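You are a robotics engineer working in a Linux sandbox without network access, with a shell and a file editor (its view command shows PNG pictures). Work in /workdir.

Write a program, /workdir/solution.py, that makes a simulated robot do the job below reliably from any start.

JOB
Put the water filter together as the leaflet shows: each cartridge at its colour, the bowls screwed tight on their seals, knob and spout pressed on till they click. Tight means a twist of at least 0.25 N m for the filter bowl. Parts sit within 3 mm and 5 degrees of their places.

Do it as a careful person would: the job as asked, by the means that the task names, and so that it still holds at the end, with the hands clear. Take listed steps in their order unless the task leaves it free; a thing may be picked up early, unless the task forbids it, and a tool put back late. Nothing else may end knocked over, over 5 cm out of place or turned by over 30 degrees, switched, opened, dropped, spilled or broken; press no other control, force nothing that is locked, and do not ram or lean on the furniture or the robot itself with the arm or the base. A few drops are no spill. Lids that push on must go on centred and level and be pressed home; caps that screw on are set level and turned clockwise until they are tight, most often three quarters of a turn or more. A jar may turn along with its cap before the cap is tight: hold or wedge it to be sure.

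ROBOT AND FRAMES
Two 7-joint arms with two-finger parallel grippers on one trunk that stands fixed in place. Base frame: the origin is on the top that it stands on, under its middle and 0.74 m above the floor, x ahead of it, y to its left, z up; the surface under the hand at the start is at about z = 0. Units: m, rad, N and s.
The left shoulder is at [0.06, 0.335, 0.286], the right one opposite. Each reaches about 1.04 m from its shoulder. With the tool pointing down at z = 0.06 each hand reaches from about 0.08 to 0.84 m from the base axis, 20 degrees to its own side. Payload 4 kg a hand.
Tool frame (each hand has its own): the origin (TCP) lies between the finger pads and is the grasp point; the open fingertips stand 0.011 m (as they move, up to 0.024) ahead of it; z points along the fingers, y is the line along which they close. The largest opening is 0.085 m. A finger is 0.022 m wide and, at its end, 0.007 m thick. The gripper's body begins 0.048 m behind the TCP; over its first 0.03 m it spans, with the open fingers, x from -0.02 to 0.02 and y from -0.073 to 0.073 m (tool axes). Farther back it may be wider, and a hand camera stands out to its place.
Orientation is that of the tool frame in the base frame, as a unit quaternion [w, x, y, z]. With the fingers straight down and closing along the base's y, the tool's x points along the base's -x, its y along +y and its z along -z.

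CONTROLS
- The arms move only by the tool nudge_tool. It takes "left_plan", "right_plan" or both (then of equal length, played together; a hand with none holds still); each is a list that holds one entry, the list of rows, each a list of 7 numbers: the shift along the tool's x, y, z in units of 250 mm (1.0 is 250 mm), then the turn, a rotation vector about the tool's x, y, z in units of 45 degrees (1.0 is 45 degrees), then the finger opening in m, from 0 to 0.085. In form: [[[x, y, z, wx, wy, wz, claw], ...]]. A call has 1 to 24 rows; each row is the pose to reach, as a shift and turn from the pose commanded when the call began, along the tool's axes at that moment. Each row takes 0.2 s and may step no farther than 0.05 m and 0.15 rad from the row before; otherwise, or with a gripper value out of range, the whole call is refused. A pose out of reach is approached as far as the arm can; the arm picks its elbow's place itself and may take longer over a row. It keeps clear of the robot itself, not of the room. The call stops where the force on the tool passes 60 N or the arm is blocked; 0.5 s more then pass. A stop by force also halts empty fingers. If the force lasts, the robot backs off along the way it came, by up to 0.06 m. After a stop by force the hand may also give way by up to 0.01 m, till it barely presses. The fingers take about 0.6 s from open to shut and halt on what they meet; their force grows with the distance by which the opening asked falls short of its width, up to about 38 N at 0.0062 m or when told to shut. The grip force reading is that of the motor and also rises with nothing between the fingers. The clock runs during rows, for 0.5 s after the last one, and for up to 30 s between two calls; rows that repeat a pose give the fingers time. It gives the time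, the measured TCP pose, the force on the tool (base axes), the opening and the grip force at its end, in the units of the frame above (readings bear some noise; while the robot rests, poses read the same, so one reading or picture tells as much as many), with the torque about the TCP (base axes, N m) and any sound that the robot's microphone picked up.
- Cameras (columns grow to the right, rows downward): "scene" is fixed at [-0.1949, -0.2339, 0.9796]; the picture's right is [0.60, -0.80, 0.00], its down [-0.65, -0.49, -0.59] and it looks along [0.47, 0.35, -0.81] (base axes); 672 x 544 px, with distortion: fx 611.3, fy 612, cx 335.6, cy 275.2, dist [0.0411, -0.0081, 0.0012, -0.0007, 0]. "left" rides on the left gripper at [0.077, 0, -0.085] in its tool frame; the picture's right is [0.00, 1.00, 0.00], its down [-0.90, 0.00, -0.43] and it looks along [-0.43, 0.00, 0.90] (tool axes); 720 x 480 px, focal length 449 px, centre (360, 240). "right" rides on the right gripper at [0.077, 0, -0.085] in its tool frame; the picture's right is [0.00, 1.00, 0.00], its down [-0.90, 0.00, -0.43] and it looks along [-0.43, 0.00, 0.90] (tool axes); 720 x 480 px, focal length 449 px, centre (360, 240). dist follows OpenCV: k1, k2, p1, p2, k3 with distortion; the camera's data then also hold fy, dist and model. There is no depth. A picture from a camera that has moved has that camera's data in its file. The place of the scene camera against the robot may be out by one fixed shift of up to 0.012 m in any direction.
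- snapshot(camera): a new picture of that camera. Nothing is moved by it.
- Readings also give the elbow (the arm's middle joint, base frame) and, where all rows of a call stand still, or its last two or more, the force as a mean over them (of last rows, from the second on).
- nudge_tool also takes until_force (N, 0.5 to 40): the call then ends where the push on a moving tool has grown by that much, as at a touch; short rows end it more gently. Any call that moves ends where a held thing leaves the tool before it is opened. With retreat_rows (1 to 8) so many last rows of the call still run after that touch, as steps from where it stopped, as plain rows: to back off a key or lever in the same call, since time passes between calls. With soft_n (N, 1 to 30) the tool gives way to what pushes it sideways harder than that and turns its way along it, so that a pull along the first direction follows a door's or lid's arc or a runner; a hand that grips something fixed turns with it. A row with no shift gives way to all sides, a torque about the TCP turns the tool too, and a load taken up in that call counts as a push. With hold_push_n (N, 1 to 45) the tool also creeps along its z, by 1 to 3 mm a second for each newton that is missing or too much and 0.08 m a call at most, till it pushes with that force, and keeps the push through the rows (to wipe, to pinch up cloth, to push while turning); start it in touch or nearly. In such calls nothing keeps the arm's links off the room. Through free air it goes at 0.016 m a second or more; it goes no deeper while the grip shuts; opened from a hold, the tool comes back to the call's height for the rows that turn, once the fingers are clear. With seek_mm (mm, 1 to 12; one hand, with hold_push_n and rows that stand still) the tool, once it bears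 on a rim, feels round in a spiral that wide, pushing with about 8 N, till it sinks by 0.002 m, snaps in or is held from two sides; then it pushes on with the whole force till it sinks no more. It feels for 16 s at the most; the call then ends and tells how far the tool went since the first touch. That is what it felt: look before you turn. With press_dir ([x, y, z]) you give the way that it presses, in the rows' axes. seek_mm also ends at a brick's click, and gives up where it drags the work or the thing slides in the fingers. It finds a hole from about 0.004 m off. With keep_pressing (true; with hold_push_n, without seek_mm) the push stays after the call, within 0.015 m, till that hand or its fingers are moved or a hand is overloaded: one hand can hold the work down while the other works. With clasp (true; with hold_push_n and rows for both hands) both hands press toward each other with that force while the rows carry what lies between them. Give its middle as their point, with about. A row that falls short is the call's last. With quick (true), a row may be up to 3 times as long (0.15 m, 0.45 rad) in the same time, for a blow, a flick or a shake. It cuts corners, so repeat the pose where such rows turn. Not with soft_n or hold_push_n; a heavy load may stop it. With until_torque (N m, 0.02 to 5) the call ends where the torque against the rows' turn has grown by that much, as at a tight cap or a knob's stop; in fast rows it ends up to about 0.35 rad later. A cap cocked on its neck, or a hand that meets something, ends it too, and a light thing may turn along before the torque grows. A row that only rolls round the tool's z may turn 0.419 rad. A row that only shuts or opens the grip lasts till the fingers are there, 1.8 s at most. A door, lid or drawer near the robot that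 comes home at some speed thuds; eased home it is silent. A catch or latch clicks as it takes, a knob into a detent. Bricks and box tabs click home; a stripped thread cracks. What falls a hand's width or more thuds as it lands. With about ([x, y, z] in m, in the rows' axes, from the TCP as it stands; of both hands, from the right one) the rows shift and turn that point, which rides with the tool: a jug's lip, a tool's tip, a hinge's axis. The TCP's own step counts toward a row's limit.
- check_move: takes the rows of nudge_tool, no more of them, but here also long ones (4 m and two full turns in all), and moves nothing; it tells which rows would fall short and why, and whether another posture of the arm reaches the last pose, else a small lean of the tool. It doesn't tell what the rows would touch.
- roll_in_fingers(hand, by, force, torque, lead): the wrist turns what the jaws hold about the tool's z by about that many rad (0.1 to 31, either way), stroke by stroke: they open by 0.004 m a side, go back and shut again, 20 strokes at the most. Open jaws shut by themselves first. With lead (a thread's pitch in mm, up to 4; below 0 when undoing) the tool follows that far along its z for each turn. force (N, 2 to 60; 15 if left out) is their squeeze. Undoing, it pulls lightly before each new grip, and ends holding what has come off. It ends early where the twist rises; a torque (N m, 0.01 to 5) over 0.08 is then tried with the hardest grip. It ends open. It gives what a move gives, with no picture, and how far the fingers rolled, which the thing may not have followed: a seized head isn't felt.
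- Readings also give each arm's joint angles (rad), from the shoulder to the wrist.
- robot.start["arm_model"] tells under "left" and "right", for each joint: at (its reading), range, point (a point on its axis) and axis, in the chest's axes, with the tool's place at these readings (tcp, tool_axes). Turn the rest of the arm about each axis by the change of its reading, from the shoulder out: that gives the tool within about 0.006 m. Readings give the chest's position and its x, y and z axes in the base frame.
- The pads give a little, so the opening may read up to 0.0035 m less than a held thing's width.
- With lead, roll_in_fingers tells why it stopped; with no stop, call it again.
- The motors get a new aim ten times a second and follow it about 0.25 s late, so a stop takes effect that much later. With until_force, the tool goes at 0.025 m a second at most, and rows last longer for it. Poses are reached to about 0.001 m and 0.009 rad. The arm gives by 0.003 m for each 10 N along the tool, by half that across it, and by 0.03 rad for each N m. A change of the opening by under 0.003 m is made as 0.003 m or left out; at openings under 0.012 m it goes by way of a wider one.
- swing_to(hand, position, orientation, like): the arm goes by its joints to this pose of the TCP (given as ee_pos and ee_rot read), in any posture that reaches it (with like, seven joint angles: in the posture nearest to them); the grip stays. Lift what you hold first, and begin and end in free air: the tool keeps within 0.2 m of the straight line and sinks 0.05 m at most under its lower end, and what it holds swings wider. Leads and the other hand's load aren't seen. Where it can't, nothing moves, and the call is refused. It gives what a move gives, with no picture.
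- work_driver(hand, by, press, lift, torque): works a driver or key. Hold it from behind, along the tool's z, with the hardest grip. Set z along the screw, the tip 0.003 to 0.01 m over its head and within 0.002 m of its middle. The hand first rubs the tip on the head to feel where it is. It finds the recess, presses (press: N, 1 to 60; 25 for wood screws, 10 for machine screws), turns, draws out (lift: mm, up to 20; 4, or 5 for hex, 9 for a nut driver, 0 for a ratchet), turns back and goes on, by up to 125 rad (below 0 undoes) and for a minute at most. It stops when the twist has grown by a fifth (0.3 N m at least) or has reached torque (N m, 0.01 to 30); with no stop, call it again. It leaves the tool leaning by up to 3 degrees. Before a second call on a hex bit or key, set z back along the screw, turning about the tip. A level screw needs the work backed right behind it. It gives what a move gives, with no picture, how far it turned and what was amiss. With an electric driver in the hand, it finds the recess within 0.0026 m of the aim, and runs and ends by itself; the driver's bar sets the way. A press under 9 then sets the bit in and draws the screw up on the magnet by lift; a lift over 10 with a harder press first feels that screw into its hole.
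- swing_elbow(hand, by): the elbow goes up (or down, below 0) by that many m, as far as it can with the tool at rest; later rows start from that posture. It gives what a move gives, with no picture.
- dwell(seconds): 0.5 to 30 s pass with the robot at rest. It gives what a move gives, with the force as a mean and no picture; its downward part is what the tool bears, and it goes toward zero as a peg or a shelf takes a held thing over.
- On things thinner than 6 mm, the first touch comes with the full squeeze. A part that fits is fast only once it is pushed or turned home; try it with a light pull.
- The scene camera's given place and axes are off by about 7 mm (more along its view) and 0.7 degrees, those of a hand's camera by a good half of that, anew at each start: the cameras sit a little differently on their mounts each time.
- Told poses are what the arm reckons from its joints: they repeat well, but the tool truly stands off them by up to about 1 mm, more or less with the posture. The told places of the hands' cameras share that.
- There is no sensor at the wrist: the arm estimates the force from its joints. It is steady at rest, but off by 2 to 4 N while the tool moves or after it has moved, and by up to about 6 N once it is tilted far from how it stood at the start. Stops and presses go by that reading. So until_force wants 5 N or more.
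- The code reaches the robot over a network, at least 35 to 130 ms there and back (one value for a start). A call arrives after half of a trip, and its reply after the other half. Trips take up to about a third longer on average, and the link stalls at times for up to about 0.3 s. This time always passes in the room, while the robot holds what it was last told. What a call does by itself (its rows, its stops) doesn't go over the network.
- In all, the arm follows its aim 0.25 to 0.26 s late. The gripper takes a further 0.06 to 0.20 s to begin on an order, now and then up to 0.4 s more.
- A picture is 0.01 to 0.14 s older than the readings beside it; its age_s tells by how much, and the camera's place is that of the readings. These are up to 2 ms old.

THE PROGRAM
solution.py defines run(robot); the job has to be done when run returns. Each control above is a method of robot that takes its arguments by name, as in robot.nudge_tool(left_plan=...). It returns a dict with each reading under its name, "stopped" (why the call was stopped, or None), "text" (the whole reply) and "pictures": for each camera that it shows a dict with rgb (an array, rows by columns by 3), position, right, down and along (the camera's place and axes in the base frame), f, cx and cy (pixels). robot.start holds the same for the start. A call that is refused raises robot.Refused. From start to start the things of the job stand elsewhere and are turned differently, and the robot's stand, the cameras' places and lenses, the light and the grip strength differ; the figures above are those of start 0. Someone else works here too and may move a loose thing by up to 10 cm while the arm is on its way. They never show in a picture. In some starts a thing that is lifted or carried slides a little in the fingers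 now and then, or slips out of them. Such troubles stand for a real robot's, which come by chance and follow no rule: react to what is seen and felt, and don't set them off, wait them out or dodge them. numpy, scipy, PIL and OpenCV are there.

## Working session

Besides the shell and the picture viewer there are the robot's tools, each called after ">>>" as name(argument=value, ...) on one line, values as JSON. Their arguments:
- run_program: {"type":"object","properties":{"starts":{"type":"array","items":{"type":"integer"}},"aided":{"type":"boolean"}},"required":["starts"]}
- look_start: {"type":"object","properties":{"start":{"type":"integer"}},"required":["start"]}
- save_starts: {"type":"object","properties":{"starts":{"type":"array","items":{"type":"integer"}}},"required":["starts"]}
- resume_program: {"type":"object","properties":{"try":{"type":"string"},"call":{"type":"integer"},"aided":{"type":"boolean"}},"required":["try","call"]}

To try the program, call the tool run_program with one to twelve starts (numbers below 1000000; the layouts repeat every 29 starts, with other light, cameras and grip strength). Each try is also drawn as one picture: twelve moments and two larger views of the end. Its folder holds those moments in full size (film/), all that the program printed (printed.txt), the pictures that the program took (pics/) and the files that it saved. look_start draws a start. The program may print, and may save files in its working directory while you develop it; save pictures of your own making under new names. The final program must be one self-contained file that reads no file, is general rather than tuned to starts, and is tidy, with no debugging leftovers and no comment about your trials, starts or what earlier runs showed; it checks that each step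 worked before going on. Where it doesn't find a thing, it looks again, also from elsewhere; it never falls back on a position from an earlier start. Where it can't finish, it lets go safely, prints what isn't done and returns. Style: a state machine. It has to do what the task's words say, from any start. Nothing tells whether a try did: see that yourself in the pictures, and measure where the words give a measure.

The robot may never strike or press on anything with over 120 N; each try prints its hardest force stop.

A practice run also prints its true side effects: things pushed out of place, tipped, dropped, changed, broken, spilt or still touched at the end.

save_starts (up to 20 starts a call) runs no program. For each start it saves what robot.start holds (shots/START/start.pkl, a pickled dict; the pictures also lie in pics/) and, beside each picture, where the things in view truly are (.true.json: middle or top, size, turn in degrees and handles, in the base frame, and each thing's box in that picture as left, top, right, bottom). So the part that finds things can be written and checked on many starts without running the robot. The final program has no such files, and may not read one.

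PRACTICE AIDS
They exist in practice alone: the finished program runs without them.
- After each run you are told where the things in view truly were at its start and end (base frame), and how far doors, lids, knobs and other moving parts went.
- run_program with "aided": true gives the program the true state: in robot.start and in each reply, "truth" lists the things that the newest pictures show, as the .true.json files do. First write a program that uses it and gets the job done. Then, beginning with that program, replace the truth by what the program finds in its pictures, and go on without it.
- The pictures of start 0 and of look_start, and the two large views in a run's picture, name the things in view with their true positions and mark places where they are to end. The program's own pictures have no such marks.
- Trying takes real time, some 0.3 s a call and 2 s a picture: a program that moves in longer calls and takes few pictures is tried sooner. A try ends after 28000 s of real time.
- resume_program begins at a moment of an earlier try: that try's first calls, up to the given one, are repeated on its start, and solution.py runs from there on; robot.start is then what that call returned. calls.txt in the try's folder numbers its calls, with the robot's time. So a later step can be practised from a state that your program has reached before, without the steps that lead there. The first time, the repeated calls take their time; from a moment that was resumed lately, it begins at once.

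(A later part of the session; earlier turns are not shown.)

>>> run_program(starts=[505,506,507,508,509,510,511,512,513,514,515,516])

```text
start 505: the program ran to its end; ended at 1151 s after 536 calls; force stops 0; side effects: none; picture: runs/066_start505/film.png
truly, at the start (base frame, m): rubber seal middle [0.264, 0.3, 0.023], turned -101.0 degrees; white cartridge middle [0.476, 0.371, 0.052], turned 97.0 degrees; rubber seal middle [0.248, 0.221, 0.023], turned -101.0 degrees; green cartridge middle [0.357, 0.407, 0.052], turned 12.0 degrees; rubber seal middle [0.232, 0.143, 0.023], turned -101.0 degrees; black cartridge middle [0.155, 0.408, 0.052], turned 152.0 degrees; filter bowl middle [0.298, -0.161, 0.028], turned -67.0 degrees; filter bowl middle [0.44, -0.117, 0.028], turned -92.0 degrees; filter bowl middle [0.342, -0.285, 0.028], turned 51.0 degrees; spout middle [0.211, 0.04, 0.086], turned -11.0 degrees; tap knob middle [0.202, -0.133, 0.013], turned -31.0 degrees; leaflet middle [0.653, -0.015, 0.133], turned -91.0 degrees; parts board middle [0.241, 0.19, 0.016], turned -101.0 degrees
truly, at the end (base frame, m): rubber seal middle [0.394, 0.053, 0.037], turned -118.0 degrees; white cartridge middle [0.395, 0.229, 0.086], turned 79.0 degrees; rubber seal middle [0.395, 0.228, 0.037], turned -90.0 degrees; green cartridge middle [0.395, 0.141, 0.086], turned -54.0 degrees; rubber seal middle [0.394, 0.14, 0.037], turned -87.0 degrees; black cartridge middle [0.395, 0.053, 0.086], turned 146.0 degrees; filter bowl middle [0.395, 0.14, 0.093], turned 148.0 degrees; filter bowl middle [0.395, 0.228, 0.093], turned 14.0 degrees; filter bowl middle [0.395, 0.052, 0.093], turned -148.0 degrees; spout middle [0.385, -0.035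, 0.111], turned -90.0 degrees; tap knob middle [0.368, -0.035, 0.055], turned -10.0 degrees
The water filter is put together.

start 506: the program ran to its end; ended at 1280 s after 609 calls; force stops 0; side effects: none; picture: runs/066_start506/film.png
truly, at the start (base frame, m): rubber seal middle [0.223, 0.294, 0.023], turned -89.0 degrees; white cartridge middle [0.472, 0.33, 0.052], turned 44.0 degrees; rubber seal middle [0.224, 0.214, 0.023], turned -89.0 degrees; green cartridge middle [0.493, 0.493, 0.052], turned -13.0 degrees; rubber seal middle [0.226, 0.134, 0.023], turned -89.0 degrees; black cartridge middle [0.291, 0.415, 0.052], turned 48.0 degrees; filter bowl middle [0.238, -0.195, 0.028], turned -83.0 degrees; filter bowl middle [0.503, -0.17, 0.028], turned 93.0 degrees; filter bowl middle [0.407, -0.308, 0.028], turned 59.0 degrees; spout middle [0.228, 0.029, 0.086], turned 1.0 degrees; tap knob middle [0.188, -0.081, 0.013], turned 13.0 degrees; leaflet middle [0.627, 0.164, 0.133], turned -92.0 degrees; parts board middle [0.225, 0.182, 0.016], turned -89.0 degrees
truly, at the end (base frame, m): rubber seal middle [0.394, 0.052, 0.037], turned -98.0 degrees; white cartridge middle [0.395, 0.228, 0.086], turned 23.0 degrees; rubber seal middle [0.395, 0.227, 0.037], turned -34.0 degrees; green cartridge middle [0.395, 0.141, 0.086], turned -63.0 degrees; rubber seal middle [0.394, 0.14, 0.037], turned -88.0 degrees; black cartridge middle [0.395, 0.053, 0.086], turned 131.0 degrees; filter bowl middle [0.395, 0.14, 0.093], turned 145.0 degrees; filter bowl middle [0.395, 0.228, 0.093], turned 10.0 degrees; filter bowl middle [0.395, 0.052, 0.093], turned -150.0 degrees; spout middle [0.385, -0.034, 0.111], turned -91.0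 degrees; tap knob middle [0.368, -0.035, 0.055], turned 34.0 degrees
Setback in pick: the fingers closed to 0.000 m, which is not the seal.
Setback in pick: the fingers met something on their way to the seal.
Setback in bring: the part slipped out of the left hand.
The water filter is put together.

start 507: the program ran to its end; ended at 1145 s after 567 calls; force stops 0; side effects: none; picture: runs/066_start507/film.png
truly, at the start (base frame, m): rubber seal middle [0.29, 0.308, 0.023], turned -111.0 degrees; white cartridge middle [0.435, 0.384, 0.052], turned 87.0 degrees; rubber seal middle [0.261, 0.234, 0.023], turned -111.0 degrees; green cartridge middle [0.417, 0.494, 0.052], turned -51.0 degrees; rubber seal middle [0.233, 0.159, 0.023], turned -111.0 degrees; black cartridge middle [0.299, 0.41, 0.052], turned 10.0 degrees; filter bowl middle [0.183, -0.127, 0.028], turned 106.0 degrees; filter bowl middle [0.408, -0.152, 0.028], turned -84.0 degrees; filter bowl middle [0.455, -0.331, 0.028], turned -115.0 degrees; spout middle [0.195, 0.062, 0.086], turned -21.0 degrees; tap knob middle [0.234, -0.02, 0.013], turned 180.0 degrees; leaflet middle [0.602, 0.199, 0.133], turned -95.0 degrees; parts board middle [0.25, 0.204, 0.016], turned -111.0 degrees
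truly, at the end (base frame, m): rubber seal middle [0.395, 0.228, 0.037], turned -102.0 degrees; white cartridge middle [0.396, 0.228, 0.086], turned 69.0 degrees; rubber seal middle [0.394, 0.141, 0.037], turned -116.0 degrees; green cartridge middle [0.395, 0.139, 0.086], turned -105.0 degrees; rubber seal middle [0.394, 0.053, 0.037], turned -116.0 degrees; black cartridge middle [0.394, 0.052, 0.086], turned 49.0 degrees; filter bowl middle [0.395, 0.14, 0.093], turned 149.0 degrees; filter bowl middle [0.395, 0.228, 0.093], turned 173.0 degrees; filter bowl middle [0.395, 0.052, 0.093], turned 128.0 degrees; spout middle [0.385, -0.036, 0.111], turned -89.0 degrees; tap knob middle [0.368, -0.035, 0.055], turned -172.0 degrees
Setback in pick: the fingers closed to 0.000 m, which is not the seal.
The water filter is put together.

start 508: the program ran to its end; ended at 1210 s after 553 calls; force stops 0; side effects: none; picture: runs/066_start508/film.png
truly, at the start (base frame, m): rubber seal middle [0.186, 0.337, 0.023], turned -75.0 degrees; white cartridge middle [0.406, 0.452, 0.052], turned 46.0 degrees; rubber seal middle [0.207, 0.26, 0.023], turned -75.0 degrees; green cartridge middle [0.533, 0.547, 0.052], turned -144.0 degrees; rubber seal middle [0.228, 0.182, 0.023], turned -75.0 degrees; black cartridge middle [0.212, 0.464, 0.052], turned 14.0 degrees; filter bowl middle [0.311, -0.138, 0.028], turned 150.0 degrees; filter bowl middle [0.605, -0.127, 0.028], turned -57.0 degrees; filter bowl middle [0.438, -0.266, 0.028], turned -39.0 degrees; spout middle [0.255, 0.082, 0.086], turned 15.0 degrees; leaflet middle [0.641, 0.221, 0.133], turned -85.0 degrees; parts board middle [0.215, 0.229, 0.016], turned -75.0 degrees
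truly, at the end (base frame, m): rubber seal middle [0.395, 0.151, 0.037], turned -101.0 degrees; white cartridge middle [0.395, 0.329, 0.086], turned 27.0 degrees; rubber seal middle [0.394, 0.328, 0.037], turned -77.0 degrees; green cartridge middle [0.395, 0.241, 0.086], turned 171.0 degrees; rubber seal middle [0.395, 0.239, 0.037], turned -151.0 degrees; black cartridge middle [0.395, 0.151, 0.086], turned 59.0 degrees; filter bowl middle [0.395, 0.328, 0.093], turned -149.0 degrees; filter bowl middle [0.395, 0.24, 0.093], turned 151.0 degrees; filter bowl middle [0.395, 0.152, 0.093], turned 162.0 degrees; spout middle [0.385, 0.065, 0.111], turned -90.0 degrees; tap knob middle [0.368, 0.065, 0.055], turned 175.0 degrees
The water filter is put together.

start 509: the program ran to its end; ended at 1081 s after 535 calls; force stops 0; side effects: none; picture: runs/066_start509/film.png
truly, at the start (base frame, m): rubber seal middle [0.404, -0.135, 0.023], turned 1.0 degrees; white cartridge middle [0.325, 0.113, 0.052], turned -33.0 degrees; rubber seal middle [0.484, -0.133, 0.023], turned 1.0 degrees; green cartridge middle [0.253, 0.111, 0.052], turned -177.0 degrees; rubber seal middle [0.564, -0.132, 0.023], turned 1.0 degrees; black cartridge middle [0.263, -0.131, 0.052], turned 59.0 degrees; filter bowl middle [0.668, -0.269, 0.028], turned -2.0 degrees; filter bowl middle [0.781, 0.087, 0.028], turned 165.0 degrees; filter bowl middle [0.982, 0.056, 0.028], turned -58.0 degrees; spout middle [0.668, -0.13, 0.086], turned 91.0 degrees; tap knob middle [0.744, -0.143, 0.013], turned 157.0 degrees; parts board middle [0.516, -0.133, 0.016], turned 1.0 degrees; leaflet middle [0.523, 0.31, 0.133], turned 3.0 degrees
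truly, at the end (base frame, m): rubber seal middle [0.422, 0.044, 0.037], turned 0.0 degrees; white cartridge middle [0.422, 0.045, 0.086], turned -31.0 degrees; rubber seal middle [0.51, 0.044, 0.037], turned -12.0 degrees; green cartridge middle [0.51, 0.045, 0.086], turned -88.0 degrees; rubber seal middle [0.598, 0.043, 0.037], turned 0.0 degrees; black cartridge middle [0.598, 0.045, 0.086], turned 105.0 degrees; filter bowl middle [0.51, 0.045, 0.093], turned 29.0 degrees; filter bowl middle [0.598, 0.045, 0.093], turned 164.0 degrees; filter bowl middle [0.422, 0.045, 0.093], turned -118.0 degrees; spout middle [0.684, 0.035, 0.111], turned -2.0 degrees; tap knob middle [0.685, 0.018, 0.055], turned -152.0 degrees; leaflet middle [0.523, 0.31, 0.133], turned 3.0 degrees
Setback in pick: the knob is not where it was.
The water filter is put together.

start 510: the program ran to its end; ended at 1225 s after 565 calls; force stops 0; side effects: none; picture: runs/066_start510/film.png
truly, at the start (base frame, m): rubber seal middle [0.231, 0.233, 0.023], turned -89.0 degrees; white cartridge middle [0.284, 0.334, 0.052], turned 51.0 degrees; rubber seal middle [0.233, 0.153, 0.023], turned -89.0 degrees; green cartridge middle [0.423, 0.355, 0.052], turned 46.0 degrees; rubber seal middle [0.234, 0.073, 0.023], turned -89.0 degrees; black cartridge middle [0.13, 0.208, 0.052], turned -69.0 degrees; filter bowl middle [0.217, -0.292, 0.028], turned 117.0 degrees; filter bowl middle [0.51, -0.301, 0.028], turned 22.0 degrees; filter bowl middle [0.366, -0.388, 0.028], turned -6.0 degrees; spout middle [0.236, -0.031, 0.086], turned 1.0 degrees; tap knob middle [0.18, -0.083, 0.013], turned 156.0 degrees; leaflet middle [0.538, 0.022, 0.133], turned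 -98.0 degrees; parts board middle [0.233, 0.121, 0.016], turned -89.0 degrees
truly, at the end (base frame, m): rubber seal middle [0.344, 0.002, 0.037], turned -104.0 degrees; white cartridge middle [0.345, 0.178, 0.086], turned 101.0 degrees; rubber seal middle [0.345, 0.177, 0.037], turned -119.0 degrees; green cartridge middle [0.345, 0.09, 0.086], turned 3.0 degrees; rubber seal middle [0.346, 0.089, 0.037], turned -138.0 degrees; black cartridge middle [0.345, 0.002, 0.086], turned -97.0 degrees; filter bowl middle [0.345, 0.178, 0.093], turned -180.0 degrees; filter bowl middle [0.345, 0.09, 0.093], turned -177.0 degrees; filter bowl middle [0.345, 0.002, 0.093], turned -169.0 degrees; spout middle [0.335, -0.085, 0.111], turned -90.0 degrees; tap knob middle [0.318, -0.085, 0.055], turned 172.0 degrees
The water filter is put together.

start 511: the program ran to its end; ended at 1126 s after 528 calls; force stops 0; side effects: none; picture: runs/066_start511/film.png
truly, at the start (base frame, m): rubber seal middle [0.214, 0.311, 0.023], turned -97.0 degrees; white cartridge middle [0.44, 0.396, 0.052], turned 45.0 degrees; rubber seal middle [0.205, 0.232, 0.023], turned -97.0 degrees; green cartridge middle [0.228, 0.422, 0.052], turned -130.0 degrees; rubber seal middle [0.196, 0.152, 0.023], turned -97.0 degrees; filter bowl middle [0.31, -0.119, 0.028], turned -58.0 degrees; filter bowl middle [0.439, -0.175, 0.028], turned 7.0 degrees; filter bowl middle [0.321, -0.288, 0.028], turned 128.0 degrees; spout middle [0.184, 0.049, 0.086], turned -7.0 degrees; leaflet middle [0.612, 0.123, 0.133], turned -91.0 degrees
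truly, at the end (base frame, m): rubber seal middle [0.344, 0.278, 0.037], turned -65.0 degrees; white cartridge middle [0.345, 0.279, 0.086], turned 21.0 degrees; rubber seal middle [0.344, 0.19, 0.037], turned -92.0 degrees; green cartridge middle [0.345, 0.189, 0.086], turned -90.0 degrees; rubber seal middle [0.344, 0.102, 0.037], turned -102.0 degrees; black cartridge middle [0.346, 0.102, 0.086], turned 40.0 degrees; filter bowl middle [0.345, 0.278, 0.093], turned -14.0 degrees; filter bowl middle [0.345, 0.19, 0.093], turned -155.0 degrees; filter bowl middle [0.345, 0.102, 0.093], turned -139.0 degrees; spout middle [0.335, 0.014, 0.111], turned -89.0 degrees; tap knob middle [0.318, 0.015, 0.055], turned 114.0 degrees
The water filter is put together.

start 512: the program ran to its end; ended at 1317 s after 630 calls; force stops 0; side effects: none; picture: runs/066_start512/film.png
truly, at the start (base frame, m): rubber seal middle [0.181, 0.126, 0.023], turned -92.0 degrees; white cartridge middle [0.293, 0.401, 0.052], turned 110.0 degrees; rubber seal middle [0.178, 0.046, 0.023], turned -92.0 degrees; green cartridge middle [0.184, 0.424, 0.052], turned -61.0 degrees; black cartridge middle [0.03, 0.187, 0.052], turned 142.0 degrees; filter bowl middle [0.171, -0.262, 0.028], turned -88.0 degrees; filter bowl middle [0.366, -0.266, 0.028], turned 179.0 degrees; filter bowl middle [0.244, -0.391, 0.028], turned -87.0 degrees; tap knob middle [0.065, -0.083, 0.013], turned 139.0 degrees; leaflet middle [0.528, 0.04, 0.133], turned -84.0 degrees
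truly, at the end (base frame, m): rubber seal middle [0.295, 0.177, 0.037], turned -142.0 degrees; rubber seal middle [0.294, 0.09, 0.037], turned -148.0 degrees; green cartridge middle [0.295, 0.091, 0.086], turned -11.0 degrees; rubber seal middle [0.295, 0.002, 0.037], turned -148.0 degrees; black cartridge middle [0.296, 0.003, 0.086], turned 97.0 degrees; filter bowl middle [0.295, 0.09, 0.093], turned 143.0 degrees; filter bowl middle [0.295, 0.178, 0.093], turned -153.0 degrees; filter bowl middle [0.295, 0.002, 0.093], turned 100.0 degrees; spout middle [0.285, -0.085, 0.111], turned -89.0 degrees; tap knob middle [0.268, -0.085, 0.055], turned 117.0 degrees
The water filter is put together.

start 513: the program ran to its end; ended at 1103 s after 532 calls; force stops 0; side effects: none; picture: runs/066_start513/film.png
truly, at the start (base frame, m): rubber seal middle [0.724, 0.08, 0.023], turned -177.0 degrees; white cartridge middle [0.821, -0.006, 0.052], turned 60.0 degrees; rubber seal middle [0.645, 0.076, 0.023], turned -177.0 degrees; green cartridge middle [0.881, 0.079, 0.052], turned -16.0 degrees; rubber seal middle [0.565, 0.072, 0.023], turned -177.0 degrees; black cartridge middle [0.808, 0.104, 0.052], turned -119.0 degrees; filter bowl middle [0.214, 0.129, 0.028], turned 74.0 degrees; filter bowl middle [0.296, -0.111, 0.028], turned 14.0 degrees; filter bowl middle [0.147, -0.154, 0.028], turned 15.0 degrees; spout middle [0.46, 0.066, 0.086], turned -87.0 degrees; tap knob middle [0.476, 0.18, 0.013], turned -60.0 degrees; leaflet middle [0.484, -0.302, 0.133], turned 179.0 degrees; parts board middle [0.613, 0.074, 0.016], turned -177.0 degrees
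truly, at the end (base frame, m): rubber seal middle [0.501, -0.045, 0.037], turned 160.0 degrees; white cartridge middle [0.677, -0.045, 0.086], turned 23.0 degrees; rubber seal middle [0.677, -0.045, 0.037], turned 62.0 degrees; green cartridge middle [0.59, -0.044, 0.086], turned -90.0 degrees; rubber seal middle [0.59, -0.045, 0.037], turned 136.0 degrees; black cartridge middle [0.502, -0.045, 0.086], turned 150.0 degrees; filter bowl middle [0.59, -0.045, 0.093], turned -43.0 degrees; filter bowl middle [0.678, -0.045, 0.093], turned -3.0 degrees; filter bowl middle [0.502, -0.045, 0.093], turned 119.0 degrees; spout middle [0.414, -0.035, 0.111], turned -177.0 degrees; tap knob middle [0.415, -0.018, 0.055], turned -77.0 degrees; leaflet middle [0.484, -0.302, 0.133], turned 179.0 degrees
Setback in pick: the bowl is not where it was.
The water filter is put together.

start 514: the program ran to its end; ended at 1185 s after 537 calls; force stops 0; side effects: none; picture: runs/066_start514/film.png
truly, at the start (base frame, m): rubber seal middle [0.218, 0.276, 0.023], turned -86.0 degrees; white cartridge middle [0.484, 0.329, 0.052], turned 94.0 degrees; rubber seal middle [0.224, 0.196, 0.023], turned -86.0 degrees; green cartridge middle [0.348, 0.44, 0.052], turned 0.0 degrees; rubber seal middle [0.229, 0.116, 0.023], turned -86.0 degrees; black cartridge middle [0.223, 0.401, 0.052], turned -150.0 degrees; filter bowl middle [0.119, -0.098, 0.028], turned 147.0 degrees; filter bowl middle [0.508, -0.167, 0.028], turned 55.0 degrees; filter bowl middle [0.36, -0.239, 0.028], turned -61.0 degrees; spout middle [0.237, 0.012, 0.086], turned 4.0 degrees; tap knob middle [0.303, -0.063, 0.013], turned -167.0 degrees; parts board middle [0.226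, 0.164, 0.016], turned -86.0 degrees; leaflet middle [0.629, 0.154, 0.133], turned -93.0 degrees
truly, at the end (base frame, m): rubber seal middle [0.394, 0.052, 0.037], turned -102.0 degrees; white cartridge middle [0.395, 0.228, 0.086], turned 78.0 degrees; rubber seal middle [0.394, 0.228, 0.037], turned -80.0 degrees; green cartridge middle [0.395, 0.139, 0.086], turned -66.0 degrees; rubber seal middle [0.395, 0.139, 0.037], turned -76.0 degrees; black cartridge middle [0.395, 0.051, 0.086], turned -119.0 degrees; filter bowl middle [0.395, 0.14, 0.093], turned -149.0 degrees; filter bowl middle [0.395, 0.228, 0.093], turned 157.0 degrees; filter bowl middle [0.395, 0.052, 0.093], turned 152.0 degrees; spout middle [0.385, -0.035, 0.111], turned -90.0 degrees; tap knob middle [0.368, -0.035, 0.055], turned -155.0 degrees
The water filter is put together.

start 515: the program ran to its end; ended at 1216 s after 551 calls; force stops 0; side effects: none; picture: runs/066_start515/film.png
truly, at the start (base frame, m): rubber seal middle [0.229, 0.318, 0.023], turned -80.0 degrees; white cartridge middle [0.459, 0.414, 0.052], turned -46.0 degrees; rubber seal middle [0.242, 0.239, 0.023], turned -80.0 degrees; green cartridge middle [0.258, 0.504, 0.052], turned -31.0 degrees; rubber seal middle [0.256, 0.16, 0.023], turned -80.0 degrees; black cartridge middle [0.395, 0.378, 0.052], turned 117.0 degrees; filter bowl middle [0.299, -0.283, 0.028], turned -107.0 degrees; filter bowl middle [0.411, -0.147, 0.028], turned 95.0 degrees; filter bowl middle [0.439, -0.306, 0.028], turned 8.0 degrees; spout middle [0.273, 0.057, 0.086], turned 10.0 degrees; tap knob middle [0.244, -0.132, 0.013], turned -159.0 degrees; leaflet middle [0.621, 0.114, 0.133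], turned -92.0 degrees; parts board middle [0.247, 0.207, 0.016], turned -80.0 degrees
truly, at the end (base frame, m): rubber seal middle [0.394, 0.053, 0.037], turned -90.0 degrees; white cartridge middle [0.395, 0.229, 0.086], turned -70.0 degrees; rubber seal middle [0.394, 0.228, 0.037], turned -90.0 degrees; green cartridge middle [0.394, 0.14, 0.086], turned -31.0 degrees; rubber seal middle [0.394, 0.141, 0.037], turned -119.0 degrees; black cartridge middle [0.395, 0.052, 0.086], turned 72.0 degrees; filter bowl middle [0.395, 0.14, 0.093], turned 144.0 degrees; filter bowl middle [0.395, 0.228, 0.093], turned -14.0 degrees; filter bowl middle [0.395, 0.052, 0.093], turned 114.0 degrees; spout middle [0.385, -0.035, 0.111], turned -90.0 degrees; tap knob middle [0.368, -0.035, 0.055], turned -137.0 degrees
The water filter is put together.

start 516: the program ran to its end; ended at 1255 s after 595 calls; force stops 0; side effects: none; picture: runs/066_start516/film.png
truly, at the start (base frame, m): rubber seal middle [0.145, 0.199, 0.023], turned -74.0 degrees; white cartridge middle [0.275, 0.333, 0.052], turned -109.0 degrees; rubber seal middle [0.167, 0.123, 0.023], turned -74.0 degrees; green cartridge middle [0.206, 0.374, 0.052], turned -95.0 degrees; rubber seal middle [0.19, 0.046, 0.023], turned -74.0 degrees; black cartridge middle [0.295, 0.243, 0.052], turned -132.0 degrees; filter bowl middle [0.208, -0.308, 0.028], turned -85.0 degrees; filter bowl middle [0.515, -0.187, 0.028], turned 124.0 degrees; filter bowl middle [0.45, -0.328, 0.028], turned 161.0 degrees; spout middle [0.219, -0.054, 0.086], turned 16.0 degrees; tap knob middle [0.245, -0.158, 0.013], turned 142.0 degrees; leaflet middle [0.583, 0.112, 0.133], turned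 -97.0 degrees
truly, at the end (base frame, m): rubber seal middle [0.344, 0.002, 0.037], turned -90.0 degrees; green cartridge middle [0.345, 0.089, 0.086], turned -128.0 degrees; rubber seal middle [0.345, 0.09, 0.037], turned -73.0 degrees; black cartridge middle [0.346, 0.002, 0.086], turned -156.0 degrees; filter bowl middle [0.345, 0.09, 0.093], turned -156.0 degrees; filter bowl middle [0.345, 0.002, 0.093], turned -152.0 degrees; spout middle [0.335, -0.085, 0.111], turned -90.0 degrees; tap knob middle [0.318, -0.085, 0.055], turned 159.0 degrees
Setback in pick: the part slipped out of the right hand.
The water filter is put together.
```

```bash
cd /workdir && cat src/[0-9]*.py | cmp - solution.py && echo "solution.py is the final build" && cp solution.py dev/final_066.py && cd dev && python lastpics.py 066_start512:-1,-2 066_start516:-1,-2; cat lastpics.py
```

```text
solution.py is the final build
import sys,glob,cv2,numpy as np
ims=[]
for a in sys.argv[1:]:
    d,ii=a.split(':'); fs=sorted(glob.glob('/workdir/runs/%s/pics/*.png'%d))
    for i in ii.split(','):
        im=cv2.imread(fs[int(i)]); im=cv2.resize(im,(720,480)); cv2.putText(im,d[-3:]+' '+i+' '+fs[int(i)].split('/')[-1],(3,20),0,.7,(0,255,255),2); ims.append(im)
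n=3 if len(ims)>4 else 2
while len(ims)%n: ims.append(0*ims[0])
m=np.vstack([np.hstack(ims[i:i+n]) for i in range(0,len(ims),n)])
if n==3: m=cv2.resize(m,None,fx=.7,fy=.7,interpolation=cv2.INTER_AREA)
cv2.imwrite('/workdir/view/m.png',m)
```

View /workdir/view/m.png

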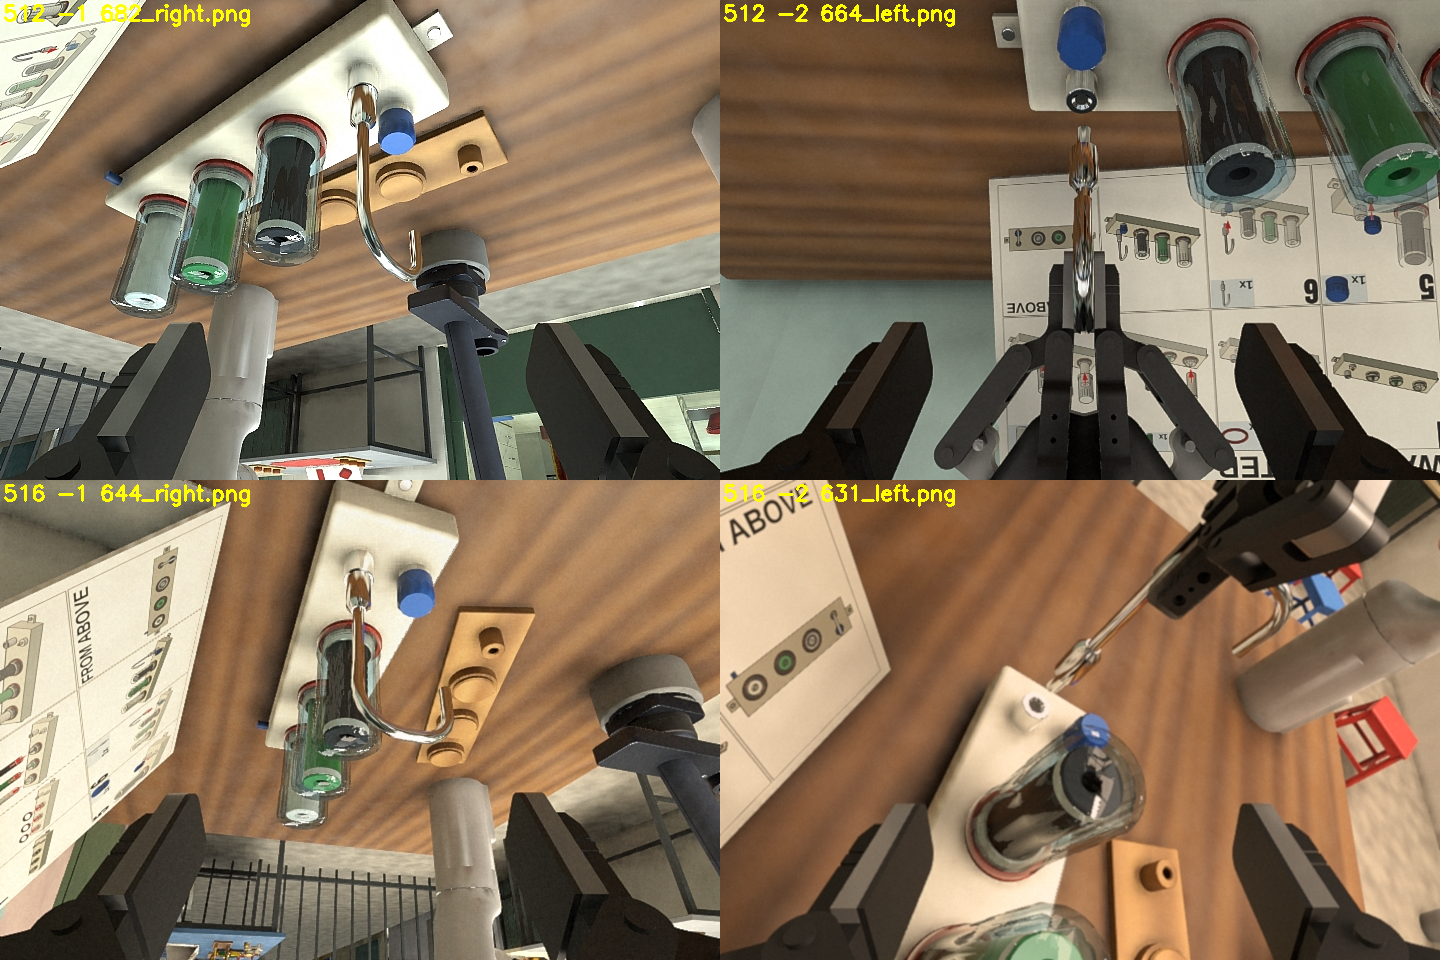

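>>> run_program(starts=[517,518,519,520,521,522,523,524,525,526,527,528])

```text
start 517: the program ran to its end; ended at 1068 s after 546 calls; force stops 0; side effects: none; picture: runs/067_start517/film.png
truly, at the start (base frame, m): rubber seal middle [0.212, 0.103, 0.023], turned -82.0 degrees; white cartridge middle [0.476, 0.131, 0.052], turned 118.0 degrees; rubber seal middle [0.224, 0.023, 0.023], turned -82.0 degrees; green cartridge middle [0.55, 0.31, 0.052], turned -130.0 degrees; rubber seal middle [0.235, -0.056, 0.023], turned -82.0 degrees; black cartridge middle [0.404, 0.174, 0.052], turned -156.0 degrees; filter bowl middle [0.226, -0.336, 0.028], turned -142.0 degrees; filter bowl middle [0.443, -0.384, 0.029], turned 94.0 degrees; filter bowl middle [0.419, -0.523, 0.028], turned 38.0 degrees; tap knob middle [0.333, -0.232, 0.013], turned 95.0 degrees; leaflet middle [0.623, -0.099, 0.133], turned -93.0 degrees; parts board middle [0.228, -0.008, 0.016], turned -82.0 degrees
truly, at the end (base frame, m): rubber seal middle [0.395, 0.027, 0.037], turned -90.0 degrees; white cartridge middle [0.396, 0.028, 0.086], turned 104.0 degrees; rubber seal middle [0.394, -0.06, 0.037], turned -94.0 degrees; green cartridge middle [0.395, -0.059, 0.086], turned -177.0 degrees; rubber seal middle [0.395, -0.148, 0.037], turned -92.0 degrees; black cartridge middle [0.395, -0.148, 0.086], turned 176.0 degrees; filter bowl middle [0.395, -0.06, 0.093], turned -57.0 degrees; filter bowl middle [0.395, -0.148, 0.093], turned 48.0 degrees; filter bowl middle [0.395, 0.028, 0.093], turned 40.0 degrees; spout middle [0.385, -0.235, 0.111], turned -90.0 degrees; tap knob middle [0.368, -0.235, 0.055], turned 108.0 degrees
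Setback in pick: the part slipped out of the left hand.
The water filter is put together.

start 518: the program ran to its end; ended at 1109 s after 525 calls; force stops 0; side effects: none; picture: runs/067_start518/film.png
truly, at the start (base frame, m): rubber seal middle [0.253, 0.291, 0.023], turned -86.0 degrees; white cartridge middle [0.493, 0.415, 0.052], turned -68.0 degrees; rubber seal middle [0.259, 0.211, 0.023], turned -86.0 degrees; green cartridge middle [0.388, 0.443, 0.052], turned -75.0 degrees; rubber seal middle [0.265, 0.131, 0.023], turned -86.0 degrees; black cartridge middle [0.376, 0.353, 0.052], turned 91.0 degrees; filter bowl middle [0.269, -0.225, 0.028], turned -96.0 degrees; filter bowl middle [0.435, -0.163, 0.028], turned -103.0 degrees; filter bowl middle [0.385, -0.321, 0.028], turned -172.0 degrees; spout middle [0.272, 0.027, 0.086], turned 4.0 degrees; tap knob middle [0.319, -0.155, 0.013], turned 55.0 degrees; leaflet middle [0.639, 0.115, 0.133], turned -89.0 degrees; parts board middle [0.261, 0.179, 0.016], turned -86.0 degrees
truly, at the end (base frame, m): rubber seal middle [0.395, 0.052, 0.037], turned -96.0 degrees; white cartridge middle [0.396, 0.228, 0.086], turned -98.0 degrees; rubber seal middle [0.394, 0.228, 0.037], turned -77.0 degrees; green cartridge middle [0.395, 0.14, 0.086], turned -128.0 degrees; rubber seal middle [0.396, 0.139, 0.037], turned -133.0 degrees; black cartridge middle [0.395, 0.053, 0.086], turned 14.0 degrees; filter bowl middle [0.395, 0.14, 0.093], turned 146.0 degrees; filter bowl middle [0.395, 0.228, 0.093], turned 147.0 degrees; filter bowl middle [0.395, 0.052, 0.093], turned -153.0 degrees; spout middle [0.385, -0.035, 0.111], turned -90.0 degrees; tap knob middle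 [0.368, -0.035, 0.055], turned 62.0 degrees
The water filter is put together.

start 519: the program ran to its end; ended at 1010 s after 511 calls; force stops 0; side effects: none; picture: runs/067_start519/film.png
truly, at the start (base frame, m): rubber seal middle [0.254, 0.218, 0.023], turned -99.0 degrees; white cartridge middle [0.354, 0.461, 0.052], turned -2.0 degrees; rubber seal middle [0.242, 0.138, 0.023], turned -99.0 degrees; green cartridge middle [0.451, 0.51, 0.052], turned 89.0 degrees; rubber seal middle [0.23, 0.059, 0.023], turned -99.0 degrees; black cartridge middle [0.375, 0.402, 0.052], turned 151.0 degrees; filter bowl middle [0.296, -0.215, 0.028], turned 24.0 degrees; filter bowl middle [0.563, -0.206, 0.028], turned 9.0 degrees; filter bowl middle [0.432, -0.233, 0.028], turned -5.0 degrees; spout middle [0.214, -0.044, 0.086], turned -9.0 degrees; tap knob middle [0.336, -0.089, 0.013], turned 140.0 degrees; leaflet middle [0.613, 0.123, 0.133], turned -99.0 degrees; parts board middle [0.237, 0.107, 0.016], turned -99.0 degrees
truly, at the end (base frame, m): rubber seal middle [0.395, 0.227, 0.037], turned -85.0 degrees; white cartridge middle [0.394, 0.228, 0.086], turned -32.0 degrees; rubber seal middle [0.395, 0.141, 0.037], turned -109.0 degrees; green cartridge middle [0.395, 0.14, 0.086], turned 41.0 degrees; rubber seal middle [0.394, 0.052, 0.037], turned -102.0 degrees; black cartridge middle [0.396, 0.052, 0.086], turned 62.0 degrees; filter bowl middle [0.395, 0.228, 0.093], turned -172.0 degrees; filter bowl middle [0.395, 0.052, 0.093], turned -45.0 degrees; filter bowl middle [0.395, 0.14, 0.093], turned -169.0 degrees; spout middle [0.385, -0.035, 0.111], turned -90.0 degrees; tap knob middle [0.368, -0.035, 0.055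], turned 138.0 degrees
The water filter is put together.

start 520: the program ran to its end; ended at 1199 s after 586 calls; force stops 0; side effects: none; picture: runs/067_start520/film.png
truly, at the start (base frame, m): rubber seal middle [0.265, 0.232, 0.023], turned -106.0 degrees; white cartridge middle [0.479, 0.305, 0.052], turned -46.0 degrees; rubber seal middle [0.242, 0.155, 0.023], turned -106.0 degrees; green cartridge middle [0.482, 0.405, 0.052], turned 15.0 degrees; rubber seal middle [0.22, 0.079, 0.023], turned -106.0 degrees; black cartridge middle [0.306, 0.327, 0.052], turned -35.0 degrees; filter bowl middle [0.311, -0.169, 0.054], turned -116.0 degrees; filter bowl middle [0.537, -0.18, 0.028], turned 126.0 degrees; filter bowl middle [0.367, -0.314, 0.028], turned 167.0 degrees; spout middle [0.191, -0.022, 0.086], turned -16.0 degrees; tap knob middle [0.208, -0.111, 0.013], turned 39.0 degrees; leaflet middle [0.633, 0.153, 0.133], turned -91.0 degrees; parts board middle [0.233, 0.125, 0.016], turned -106.0 degrees
truly, at the end (base frame, m): rubber seal middle [0.395, 0.228, 0.037], turned -101.0 degrees; white cartridge middle [0.394, 0.228, 0.086], turned -67.0 degrees; rubber seal middle [0.395, 0.14, 0.037], turned -148.0 degrees; green cartridge middle [0.394, 0.141, 0.086], turned 49.0 degrees; rubber seal middle [0.394, 0.053, 0.037], turned -102.0 degrees; black cartridge middle [0.394, 0.052, 0.086], turned 24.0 degrees; filter bowl middle [0.395, 0.228, 0.093], turned -77.0 degrees; filter bowl middle [0.395, 0.14, 0.093], turned 85.0 degrees; filter bowl middle [0.395, 0.052, 0.093], turned -160.0 degrees; spout middle [0.385, -0.035, 0.111], turned -90.0 degrees; tap knob middle [0.368, -0.035, 0.055], turned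 84.0 degrees
Setback in bring: the part slipped out of the left hand.
The water filter is put together.

start 521: the program ran to its end; ended at 1186 s after 572 calls; force stops 0; side effects: none; picture: runs/067_start521/film.png
truly, at the start (base frame, m): rubber seal middle [0.186, 0.251, 0.023], turned -76.0 degrees; white cartridge middle [0.385, 0.346, 0.052], turned 29.0 degrees; rubber seal middle [0.206, 0.173, 0.023], turned -76.0 degrees; green cartridge middle [0.316, 0.389, 0.052], turned -99.0 degrees; rubber seal middle [0.226, 0.096, 0.023], turned -76.0 degrees; black cartridge middle [0.343, 0.478, 0.052], turned -32.0 degrees; filter bowl middle [0.324, -0.188, 0.028], turned -59.0 degrees; filter bowl middle [0.507, -0.124, 0.028], turned 71.0 degrees; filter bowl middle [0.384, -0.331, 0.028], turned -157.0 degrees; spout middle [0.252, -0.006, 0.086], turned 14.0 degrees; tap knob middle [0.296, -0.079, 0.013], turned -3.0 degrees; leaflet middle [0.651, 0.166, 0.133], turned -94.0 degrees; parts board middle [0.214, 0.142, 0.016], turned -76.0 degrees
truly, at the end (base frame, m): rubber seal middle [0.394, 0.052, 0.037], turned -90.0 degrees; white cartridge middle [0.394, 0.228, 0.086], turned 10.0 degrees; rubber seal middle [0.394, 0.228, 0.037], turned -65.0 degrees; green cartridge middle [0.396, 0.14, 0.086], turned -144.0 degrees; rubber seal middle [0.394, 0.14, 0.037], turned -67.0 degrees; black cartridge middle [0.395, 0.051, 0.086], turned -133.0 degrees; filter bowl middle [0.395, 0.14, 0.093], turned 100.0 degrees; filter bowl middle [0.395, 0.228, 0.093], turned 83.0 degrees; filter bowl middle [0.395, 0.052, 0.093], turned 147.0 degrees; spout middle [0.385, -0.036, 0.111], turned -89.0 degrees; tap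 knob middle [0.368, -0.035, 0.055], turned 24.0 degrees
Setback in pick: the bowl is not where it was.
The water filter is put together.

start 522: the program ran to its end; ended at 1487 s after 582 calls; force stops 0; side effects: none; picture: runs/067_start522/film.png
truly, at the start (base frame, m): rubber seal middle [0.244, 0.319, 0.023], turned -87.0 degrees; white cartridge middle [0.452, 0.507, 0.052], turned -85.0 degrees; rubber seal middle [0.248, 0.24, 0.023], turned -87.0 degrees; green cartridge middle [0.326, 0.573, 0.052], turned 80.0 degrees; rubber seal middle [0.252, 0.16, 0.023], turned -87.0 degrees; black cartridge middle [0.177, 0.42, 0.052], turned -42.0 degrees; filter bowl middle [0.193, -0.097, 0.028], turned -83.0 degrees; filter bowl middle [0.413, -0.061, 0.028], turned 94.0 degrees; filter bowl middle [0.447, -0.258, 0.028], turned 146.0 degrees; spout middle [0.257, 0.055, 0.086], turned 3.0 degrees; tap knob middle [0.12, 0.05, 0.013], turned 103.0 degrees; leaflet middle [0.627, 0.27, 0.133], turned -97.0 degrees; parts board middle [0.249, 0.208, 0.016], turned -87.0 degrees
truly, at the end (base frame, m): rubber seal middle [0.396, 0.328, 0.037], turned -109.0 degrees; white cartridge middle [0.395, 0.328, 0.086], turned -116.0 degrees; rubber seal middle [0.394, 0.24, 0.037], turned -92.0 degrees; green cartridge middle [0.395, 0.241, 0.086], turned 29.0 degrees; rubber seal middle [0.394, 0.152, 0.037], turned -91.0 degrees; black cartridge middle [0.395, 0.153, 0.086], turned -29.0 degrees; filter bowl middle [0.395, 0.24, 0.093], turned 159.0 degrees; filter bowl middle [0.395, 0.328, 0.093], turned 7.0 degrees; filter bowl middle [0.395, 0.152, 0.093], turned -139.0 degrees; spout middle [0.385, 0.066, 0.111], turned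 -92.0 degrees; tap knob middle [0.368, 0.065, 0.055], turned 75.0 degrees
The bowl at the white neck is not tight; its top stands 0.0000 m high.
The water filter is put together.

start 523: the program ran to its end; ended at 1063 s after 506 calls; force stops 0; side effects: none; picture: runs/067_start523/film.png
truly, at the start (base frame, m): rubber seal middle [0.261, 0.2, 0.023], turned -100.0 degrees; white cartridge middle [0.448, 0.344, 0.052], turned 166.0 degrees; rubber seal middle [0.247, 0.121, 0.023], turned -100.0 degrees; green cartridge middle [0.421, 0.448, 0.052], turned -64.0 degrees; rubber seal middle [0.234, 0.042, 0.023], turned -100.0 degrees; black cartridge middle [0.338, 0.38, 0.052], turned -111.0 degrees; filter bowl middle [0.242, -0.243, 0.028], turned -123.0 degrees; filter bowl middle [0.529, -0.096, 0.028], turned -104.0 degrees; filter bowl middle [0.424, -0.234, 0.028], turned -99.0 degrees; spout middle [0.216, -0.061, 0.086], turned -10.0 degrees; tap knob middle [0.119, -0.104, 0.013], turned -70.0 degrees; leaflet middle [0.637, 0.226, 0.133], turned -98.0 degrees; parts board middle [0.242, 0.09, 0.016], turned -100.0 degrees
truly, at the end (base frame, m): rubber seal middle [0.395, 0.227, 0.037], turned -86.0 degrees; white cartridge middle [0.395, 0.229, 0.086], turned 147.0 degrees; rubber seal middle [0.394, 0.14, 0.037], turned -99.0 degrees; green cartridge middle [0.394, 0.141, 0.086], turned -113.0 degrees; rubber seal middle [0.394, 0.052, 0.037], turned -103.0 degrees; black cartridge middle [0.394, 0.052, 0.086], turned -162.0 degrees; filter bowl middle [0.395, 0.052, 0.093], turned 131.0 degrees; filter bowl middle [0.395, 0.228, 0.093], turned 146.0 degrees; filter bowl middle [0.395, 0.14, 0.093],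 turned 149.0 degrees; spout middle [0.385, -0.035, 0.111], turned -89.0 degrees; tap knob middle [0.368, -0.035, 0.055], turned -41.0 degrees
The water filter is put together.

start 524: the program ran to its end; ended at 1171 s after 546 calls; force stops 0; side effects: none; picture: runs/067_start524/film.png
truly, at the start (base frame, m): rubber seal middle [0.237, 0.281, 0.023], turned -99.0 degrees; white cartridge middle [0.369, 0.466, 0.052], turned -106.0 degrees; rubber seal middle [0.224, 0.202, 0.023], turned -99.0 degrees; green cartridge middle [0.449, 0.367, 0.052], turned -94.0 degrees; rubber seal middle [0.212, 0.123, 0.023], turned -99.0 degrees; black cartridge middle [0.283, 0.43, 0.052], turned -21.0 degrees; filter bowl middle [0.271, -0.188, 0.028], turned -39.0 degrees; filter bowl middle [0.538, -0.117, 0.028], turned 99.0 degrees; filter bowl middle [0.438, -0.242, 0.028], turned -37.0 degrees; spout middle [0.196, 0.02, 0.086], turned -9.0 degrees; tap knob middle [0.205, -0.09, 0.013], turned -5.0 degrees; leaflet middle [0.648, 0.191, 0.133], turned -83.0 degrees; parts board middle [0.219, 0.17, 0.016], turned -99.0 degrees
truly, at the end (base frame, m): rubber seal middle [0.394, 0.277, 0.037], turned -21.0 degrees; white cartridge middle [0.395, 0.279, 0.086], turned -136.0 degrees; rubber seal middle [0.395, 0.19, 0.037], turned -99.0 degrees; green cartridge middle [0.395, 0.19, 0.086], turned -123.0 degrees; rubber seal middle [0.394, 0.102, 0.037], turned -93.0 degrees; black cartridge middle [0.395, 0.102, 0.086], turned -75.0 degrees; filter bowl middle [0.395, 0.19, 0.093], turned 101.0 degrees; filter bowl middle [0.395, 0.278, 0.093], turned 16.0 degrees; filter bowl middle [0.395, 0.102, 0.093], turned 166.0 degrees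; spout middle [0.385, 0.015, 0.111], turned -90.0 degrees; tap knob middle [0.368, 0.015, 0.055], turned 16.0 degrees
The water filter is put together.

start 525: the program ran to its end; ended at 1168 s after 545 calls; force stops 0; side effects: none; picture: runs/067_start525/film.png
truly, at the start (base frame, m): rubber seal middle [0.292, 0.281, 0.023], turned -94.0 degrees; white cartridge middle [0.496, 0.354, 0.052], turned 177.0 degrees; rubber seal middle [0.286, 0.201, 0.023], turned -94.0 degrees; green cartridge middle [0.418, 0.454, 0.052], turned -77.0 degrees; rubber seal middle [0.28, 0.121, 0.023], turned -94.0 degrees; black cartridge middle [0.269, 0.413, 0.052], turned -76.0 degrees; filter bowl middle [0.153, 0.013, 0.028], turned 107.0 degrees; filter bowl middle [0.339, -0.085, 0.054], turned -117.0 degrees; filter bowl middle [0.253, -0.19, 0.028], turned -80.0 degrees; spout middle [0.272, 0.017, 0.086], turned -4.0 degrees; tap knob middle [0.191, 0.088, 0.013], turned 166.0 degrees; leaflet middle [0.654, 0.24, 0.133], turned -87.0 degrees; parts board middle [0.284, 0.169, 0.016], turned -94.0 degrees
truly, at the end (base frame, m): rubber seal middle [0.395, 0.277, 0.037], turned 135.0 degrees; white cartridge middle [0.395, 0.278, 0.086], turned 168.0 degrees; rubber seal middle [0.394, 0.19, 0.037], turned -125.0 degrees; green cartridge middle [0.394, 0.19, 0.086], turned -116.0 degrees; rubber seal middle [0.396, 0.102, 0.037], turned -135.0 degrees; black cartridge middle [0.395, 0.102, 0.086], turned -1.0 degrees; filter bowl middle [0.395, 0.278, 0.093], turned 17.0 degrees; filter bowl middle [0.395, 0.19, 0.093], turned -93.0 degrees; filter bowl middle [0.395, 0.102, 0.093], turned 130.0 degrees; spout middle [0.385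, 0.014, 0.111], turned -88.0 degrees; tap knob middle [0.368, 0.015, 0.055], turned 145.0 degrees
The water filter is put together.

start 526: the program ran to its end; ended at 1472 s after 685 calls; force stops 0; side effects: none; picture: runs/067_start526/film.png
truly, at the start (base frame, m): rubber seal middle [0.255, 0.221, 0.023], turned -87.0 degrees; white cartridge middle [0.52, 0.372, 0.052], turned 16.0 degrees; rubber seal middle [0.26, 0.141, 0.023], turned -87.0 degrees; green cartridge middle [0.303, 0.307, 0.052], turned 174.0 degrees; rubber seal middle [0.264, 0.061, 0.023], turned -87.0 degrees; black cartridge middle [0.26, 0.366, 0.052], turned 123.0 degrees; filter bowl middle [0.12, -0.209, 0.028], turned 136.0 degrees; filter bowl middle [0.407, -0.248, 0.028], turned -108.0 degrees; filter bowl middle [0.461, -0.369, 0.028], turned 42.0 degrees; spout middle [0.27, -0.043, 0.086], turned 3.0 degrees; tap knob middle [0.307, -0.206, 0.013], turned 106.0 degrees; leaflet middle [0.603, 0.069, 0.133], turned -97.0 degrees; parts board middle [0.262, 0.109, 0.016], turned -87.0 degrees
truly, at the end (base frame, m): rubber seal middle [0.395, 0.002, 0.037], turned -102.0 degrees; white cartridge middle [0.396, 0.178, 0.086], turned -9.0 degrees; rubber seal middle [0.395, 0.09, 0.037], turned -140.0 degrees; green cartridge middle [0.395, 0.09, 0.086], turned -121.0 degrees; rubber seal middle [0.396, 0.177, 0.037], turned -139.0 degrees; black cartridge middle [0.396, 0.002, 0.086], turned -160.0 degrees; filter bowl middle [0.395, 0.09, 0.093], turned 156.0 degrees; filter bowl middle [0.395, 0.178, 0.093], turned 145.0 degrees; filter bowl middle [0.395, 0.002, 0.093], turned -168.0 degrees; spout middle [0.385, -0.086, 0.111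], turned -88.0 degrees; tap knob middle [0.368, -0.085, 0.055], turned 117.0 degrees
Setback in pick: the fingers met something on their way to the seal.
Setback in pick: the fingers met something on their way to the seal.
Setback in pick: the fingers met something on their way to the seal.
Setback in pick: the fingers met something on their way to the seal.
Setback in pick: the fingers met something on their way to the seal.
Setback in pick: the fingers met something on their way to the seal.
Setback in examine: the right arm finds no way to a resting place.
The water filter is put together.

start 527: the program ran to its end; ended at 1085 s after 522 calls; force stops 0; side effects: none; picture: runs/067_start527/film.png
truly, at the start (base frame, m): rubber seal middle [0.271, 0.286, 0.023], turned -95.0 degrees; white cartridge middle [0.505, 0.273, 0.052], turned 111.0 degrees; rubber seal middle [0.264, 0.207, 0.023], turned -95.0 degrees; green cartridge middle [0.37, 0.518, 0.052], turned -95.0 degrees; rubber seal middle [0.257, 0.127, 0.023], turned -95.0 degrees; black cartridge middle [0.352, 0.343, 0.052], turned -20.0 degrees; filter bowl middle [0.167, -0.168, 0.028], turned 8.0 degrees; filter bowl middle [0.485, -0.14, 0.028], turned -33.0 degrees; filter bowl middle [0.341, -0.212, 0.028], turned -72.0 degrees; spout middle [0.248, 0.023, 0.086], turned -5.0 degrees; tap knob middle [0.282, -0.074, 0.013], turned -175.0 degrees; leaflet middle [0.665, 0.073, 0.133], turned -88.0 degrees; parts board middle [0.261, 0.175, 0.016], turned -95.0 degrees
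truly, at the end (base frame, m): rubber seal middle [0.394, 0.052, 0.037], turned -112.0 degrees; white cartridge middle [0.395, 0.228, 0.086], turned 107.0 degrees; rubber seal middle [0.396, 0.228, 0.037], turned -136.0 degrees; green cartridge middle [0.395, 0.141, 0.086], turned -156.0 degrees; rubber seal middle [0.395, 0.14, 0.037], turned -104.0 degrees; black cartridge middle [0.396, 0.052, 0.086], turned -112.0 degrees; filter bowl middle [0.395, 0.052, 0.093], turned 131.0 degrees; filter bowl middle [0.395, 0.228, 0.093], turned -7.0 degrees; filter bowl middle [0.395, 0.14, 0.093], turned 144.0 degrees; spout middle [0.385, -0.036, 0.111], turned -88.0 degrees; tap knob middle [0.368, -0.035, 0.055], turned 179.0 degrees
The water filter is put together.

start 528: the program ran to its end; ended at 1223 s after 589 calls; force stops 0; side effects: none; picture: runs/067_start528/film.png
truly, at the start (base frame, m): rubber seal middle [0.19, 0.288, 0.023], turned -85.0 degrees; white cartridge middle [0.322, 0.459, 0.052], turned 26.0 degrees; rubber seal middle [0.197, 0.208, 0.023], turned -85.0 degrees; green cartridge middle [0.392, 0.544, 0.052], turned -153.0 degrees; rubber seal middle [0.205, 0.128, 0.023], turned -85.0 degrees; black cartridge middle [0.241, 0.379, 0.052], turned 33.0 degrees; filter bowl middle [0.07, -0.171, 0.028], turned 171.0 degrees; filter bowl middle [0.437, -0.146, 0.028], turned 107.0 degrees; filter bowl middle [0.498, -0.262, 0.028], turned -174.0 degrees; spout middle [0.215, 0.024, 0.086], turned 5.0 degrees; tap knob middle [0.099, 0.01, 0.013], turned 119.0 degrees; leaflet middle [0.568, 0.175, 0.133], turned -78.0 degrees; parts board middle [0.2, 0.176, 0.016], turned -85.0 degrees
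truly, at the end (base frame, m): rubber seal middle [0.344, 0.052, 0.037], turned -106.0 degrees; white cartridge middle [0.345, 0.228, 0.086], turned -8.0 degrees; rubber seal middle [0.344, 0.229, 0.037], turned -88.0 degrees; green cartridge middle [0.344, 0.14, 0.086], turned 125.0 degrees; rubber seal middle [0.344, 0.14, 0.037], turned -89.0 degrees; black cartridge middle [0.345, 0.052, 0.086], turned 66.0 degrees; filter bowl middle [0.345, 0.14, 0.093], turned 180.0 degrees; filter bowl middle [0.345, 0.228, 0.093], turned -18.0 degrees; filter bowl middle [0.345, 0.052, 0.093], turned -143.0 degrees; spout middle [0.335, -0.035, 0.111], turned -89.0 degrees; tap knob middle [0.318, -0.035, 0.055], turned 41.0 degrees
Setback in pick: the part slipped out of the left hand.
Setback in pick: the bowl is not where it was.
The water filter is put together.
```

```bash
cd /workdir && ls runs/067_start522 | head; grep -n "roll_in" runs/067_start522/calls.txt | cut -c1-330; cat runs/067_start522/printed.txt | head
```

```text
calls.txt
film
film.png
pics
printed.txt
solution.py
368:368 677.8 s roll_in_fingers
369:369 736.1 s roll_in_fingers
370:370 784.7 s roll_in_fingers
371:371 842.3 s roll_in_fingers
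382:382 896.9 s roll_in_fingers
393:393 960.3 s roll_in_fingers
394:394 1001.0 s roll_in_fingers
432:432 1117.6 s roll_in_fingers
433:433 1158.5 s roll_in_fingers
475:475 1276.7 s roll_in_fingers
476:476 1316.8 s roll_in_fingers
The bowl at the white neck is not tight; its top stands 0.0000 m high.
The water filter is put together.
```

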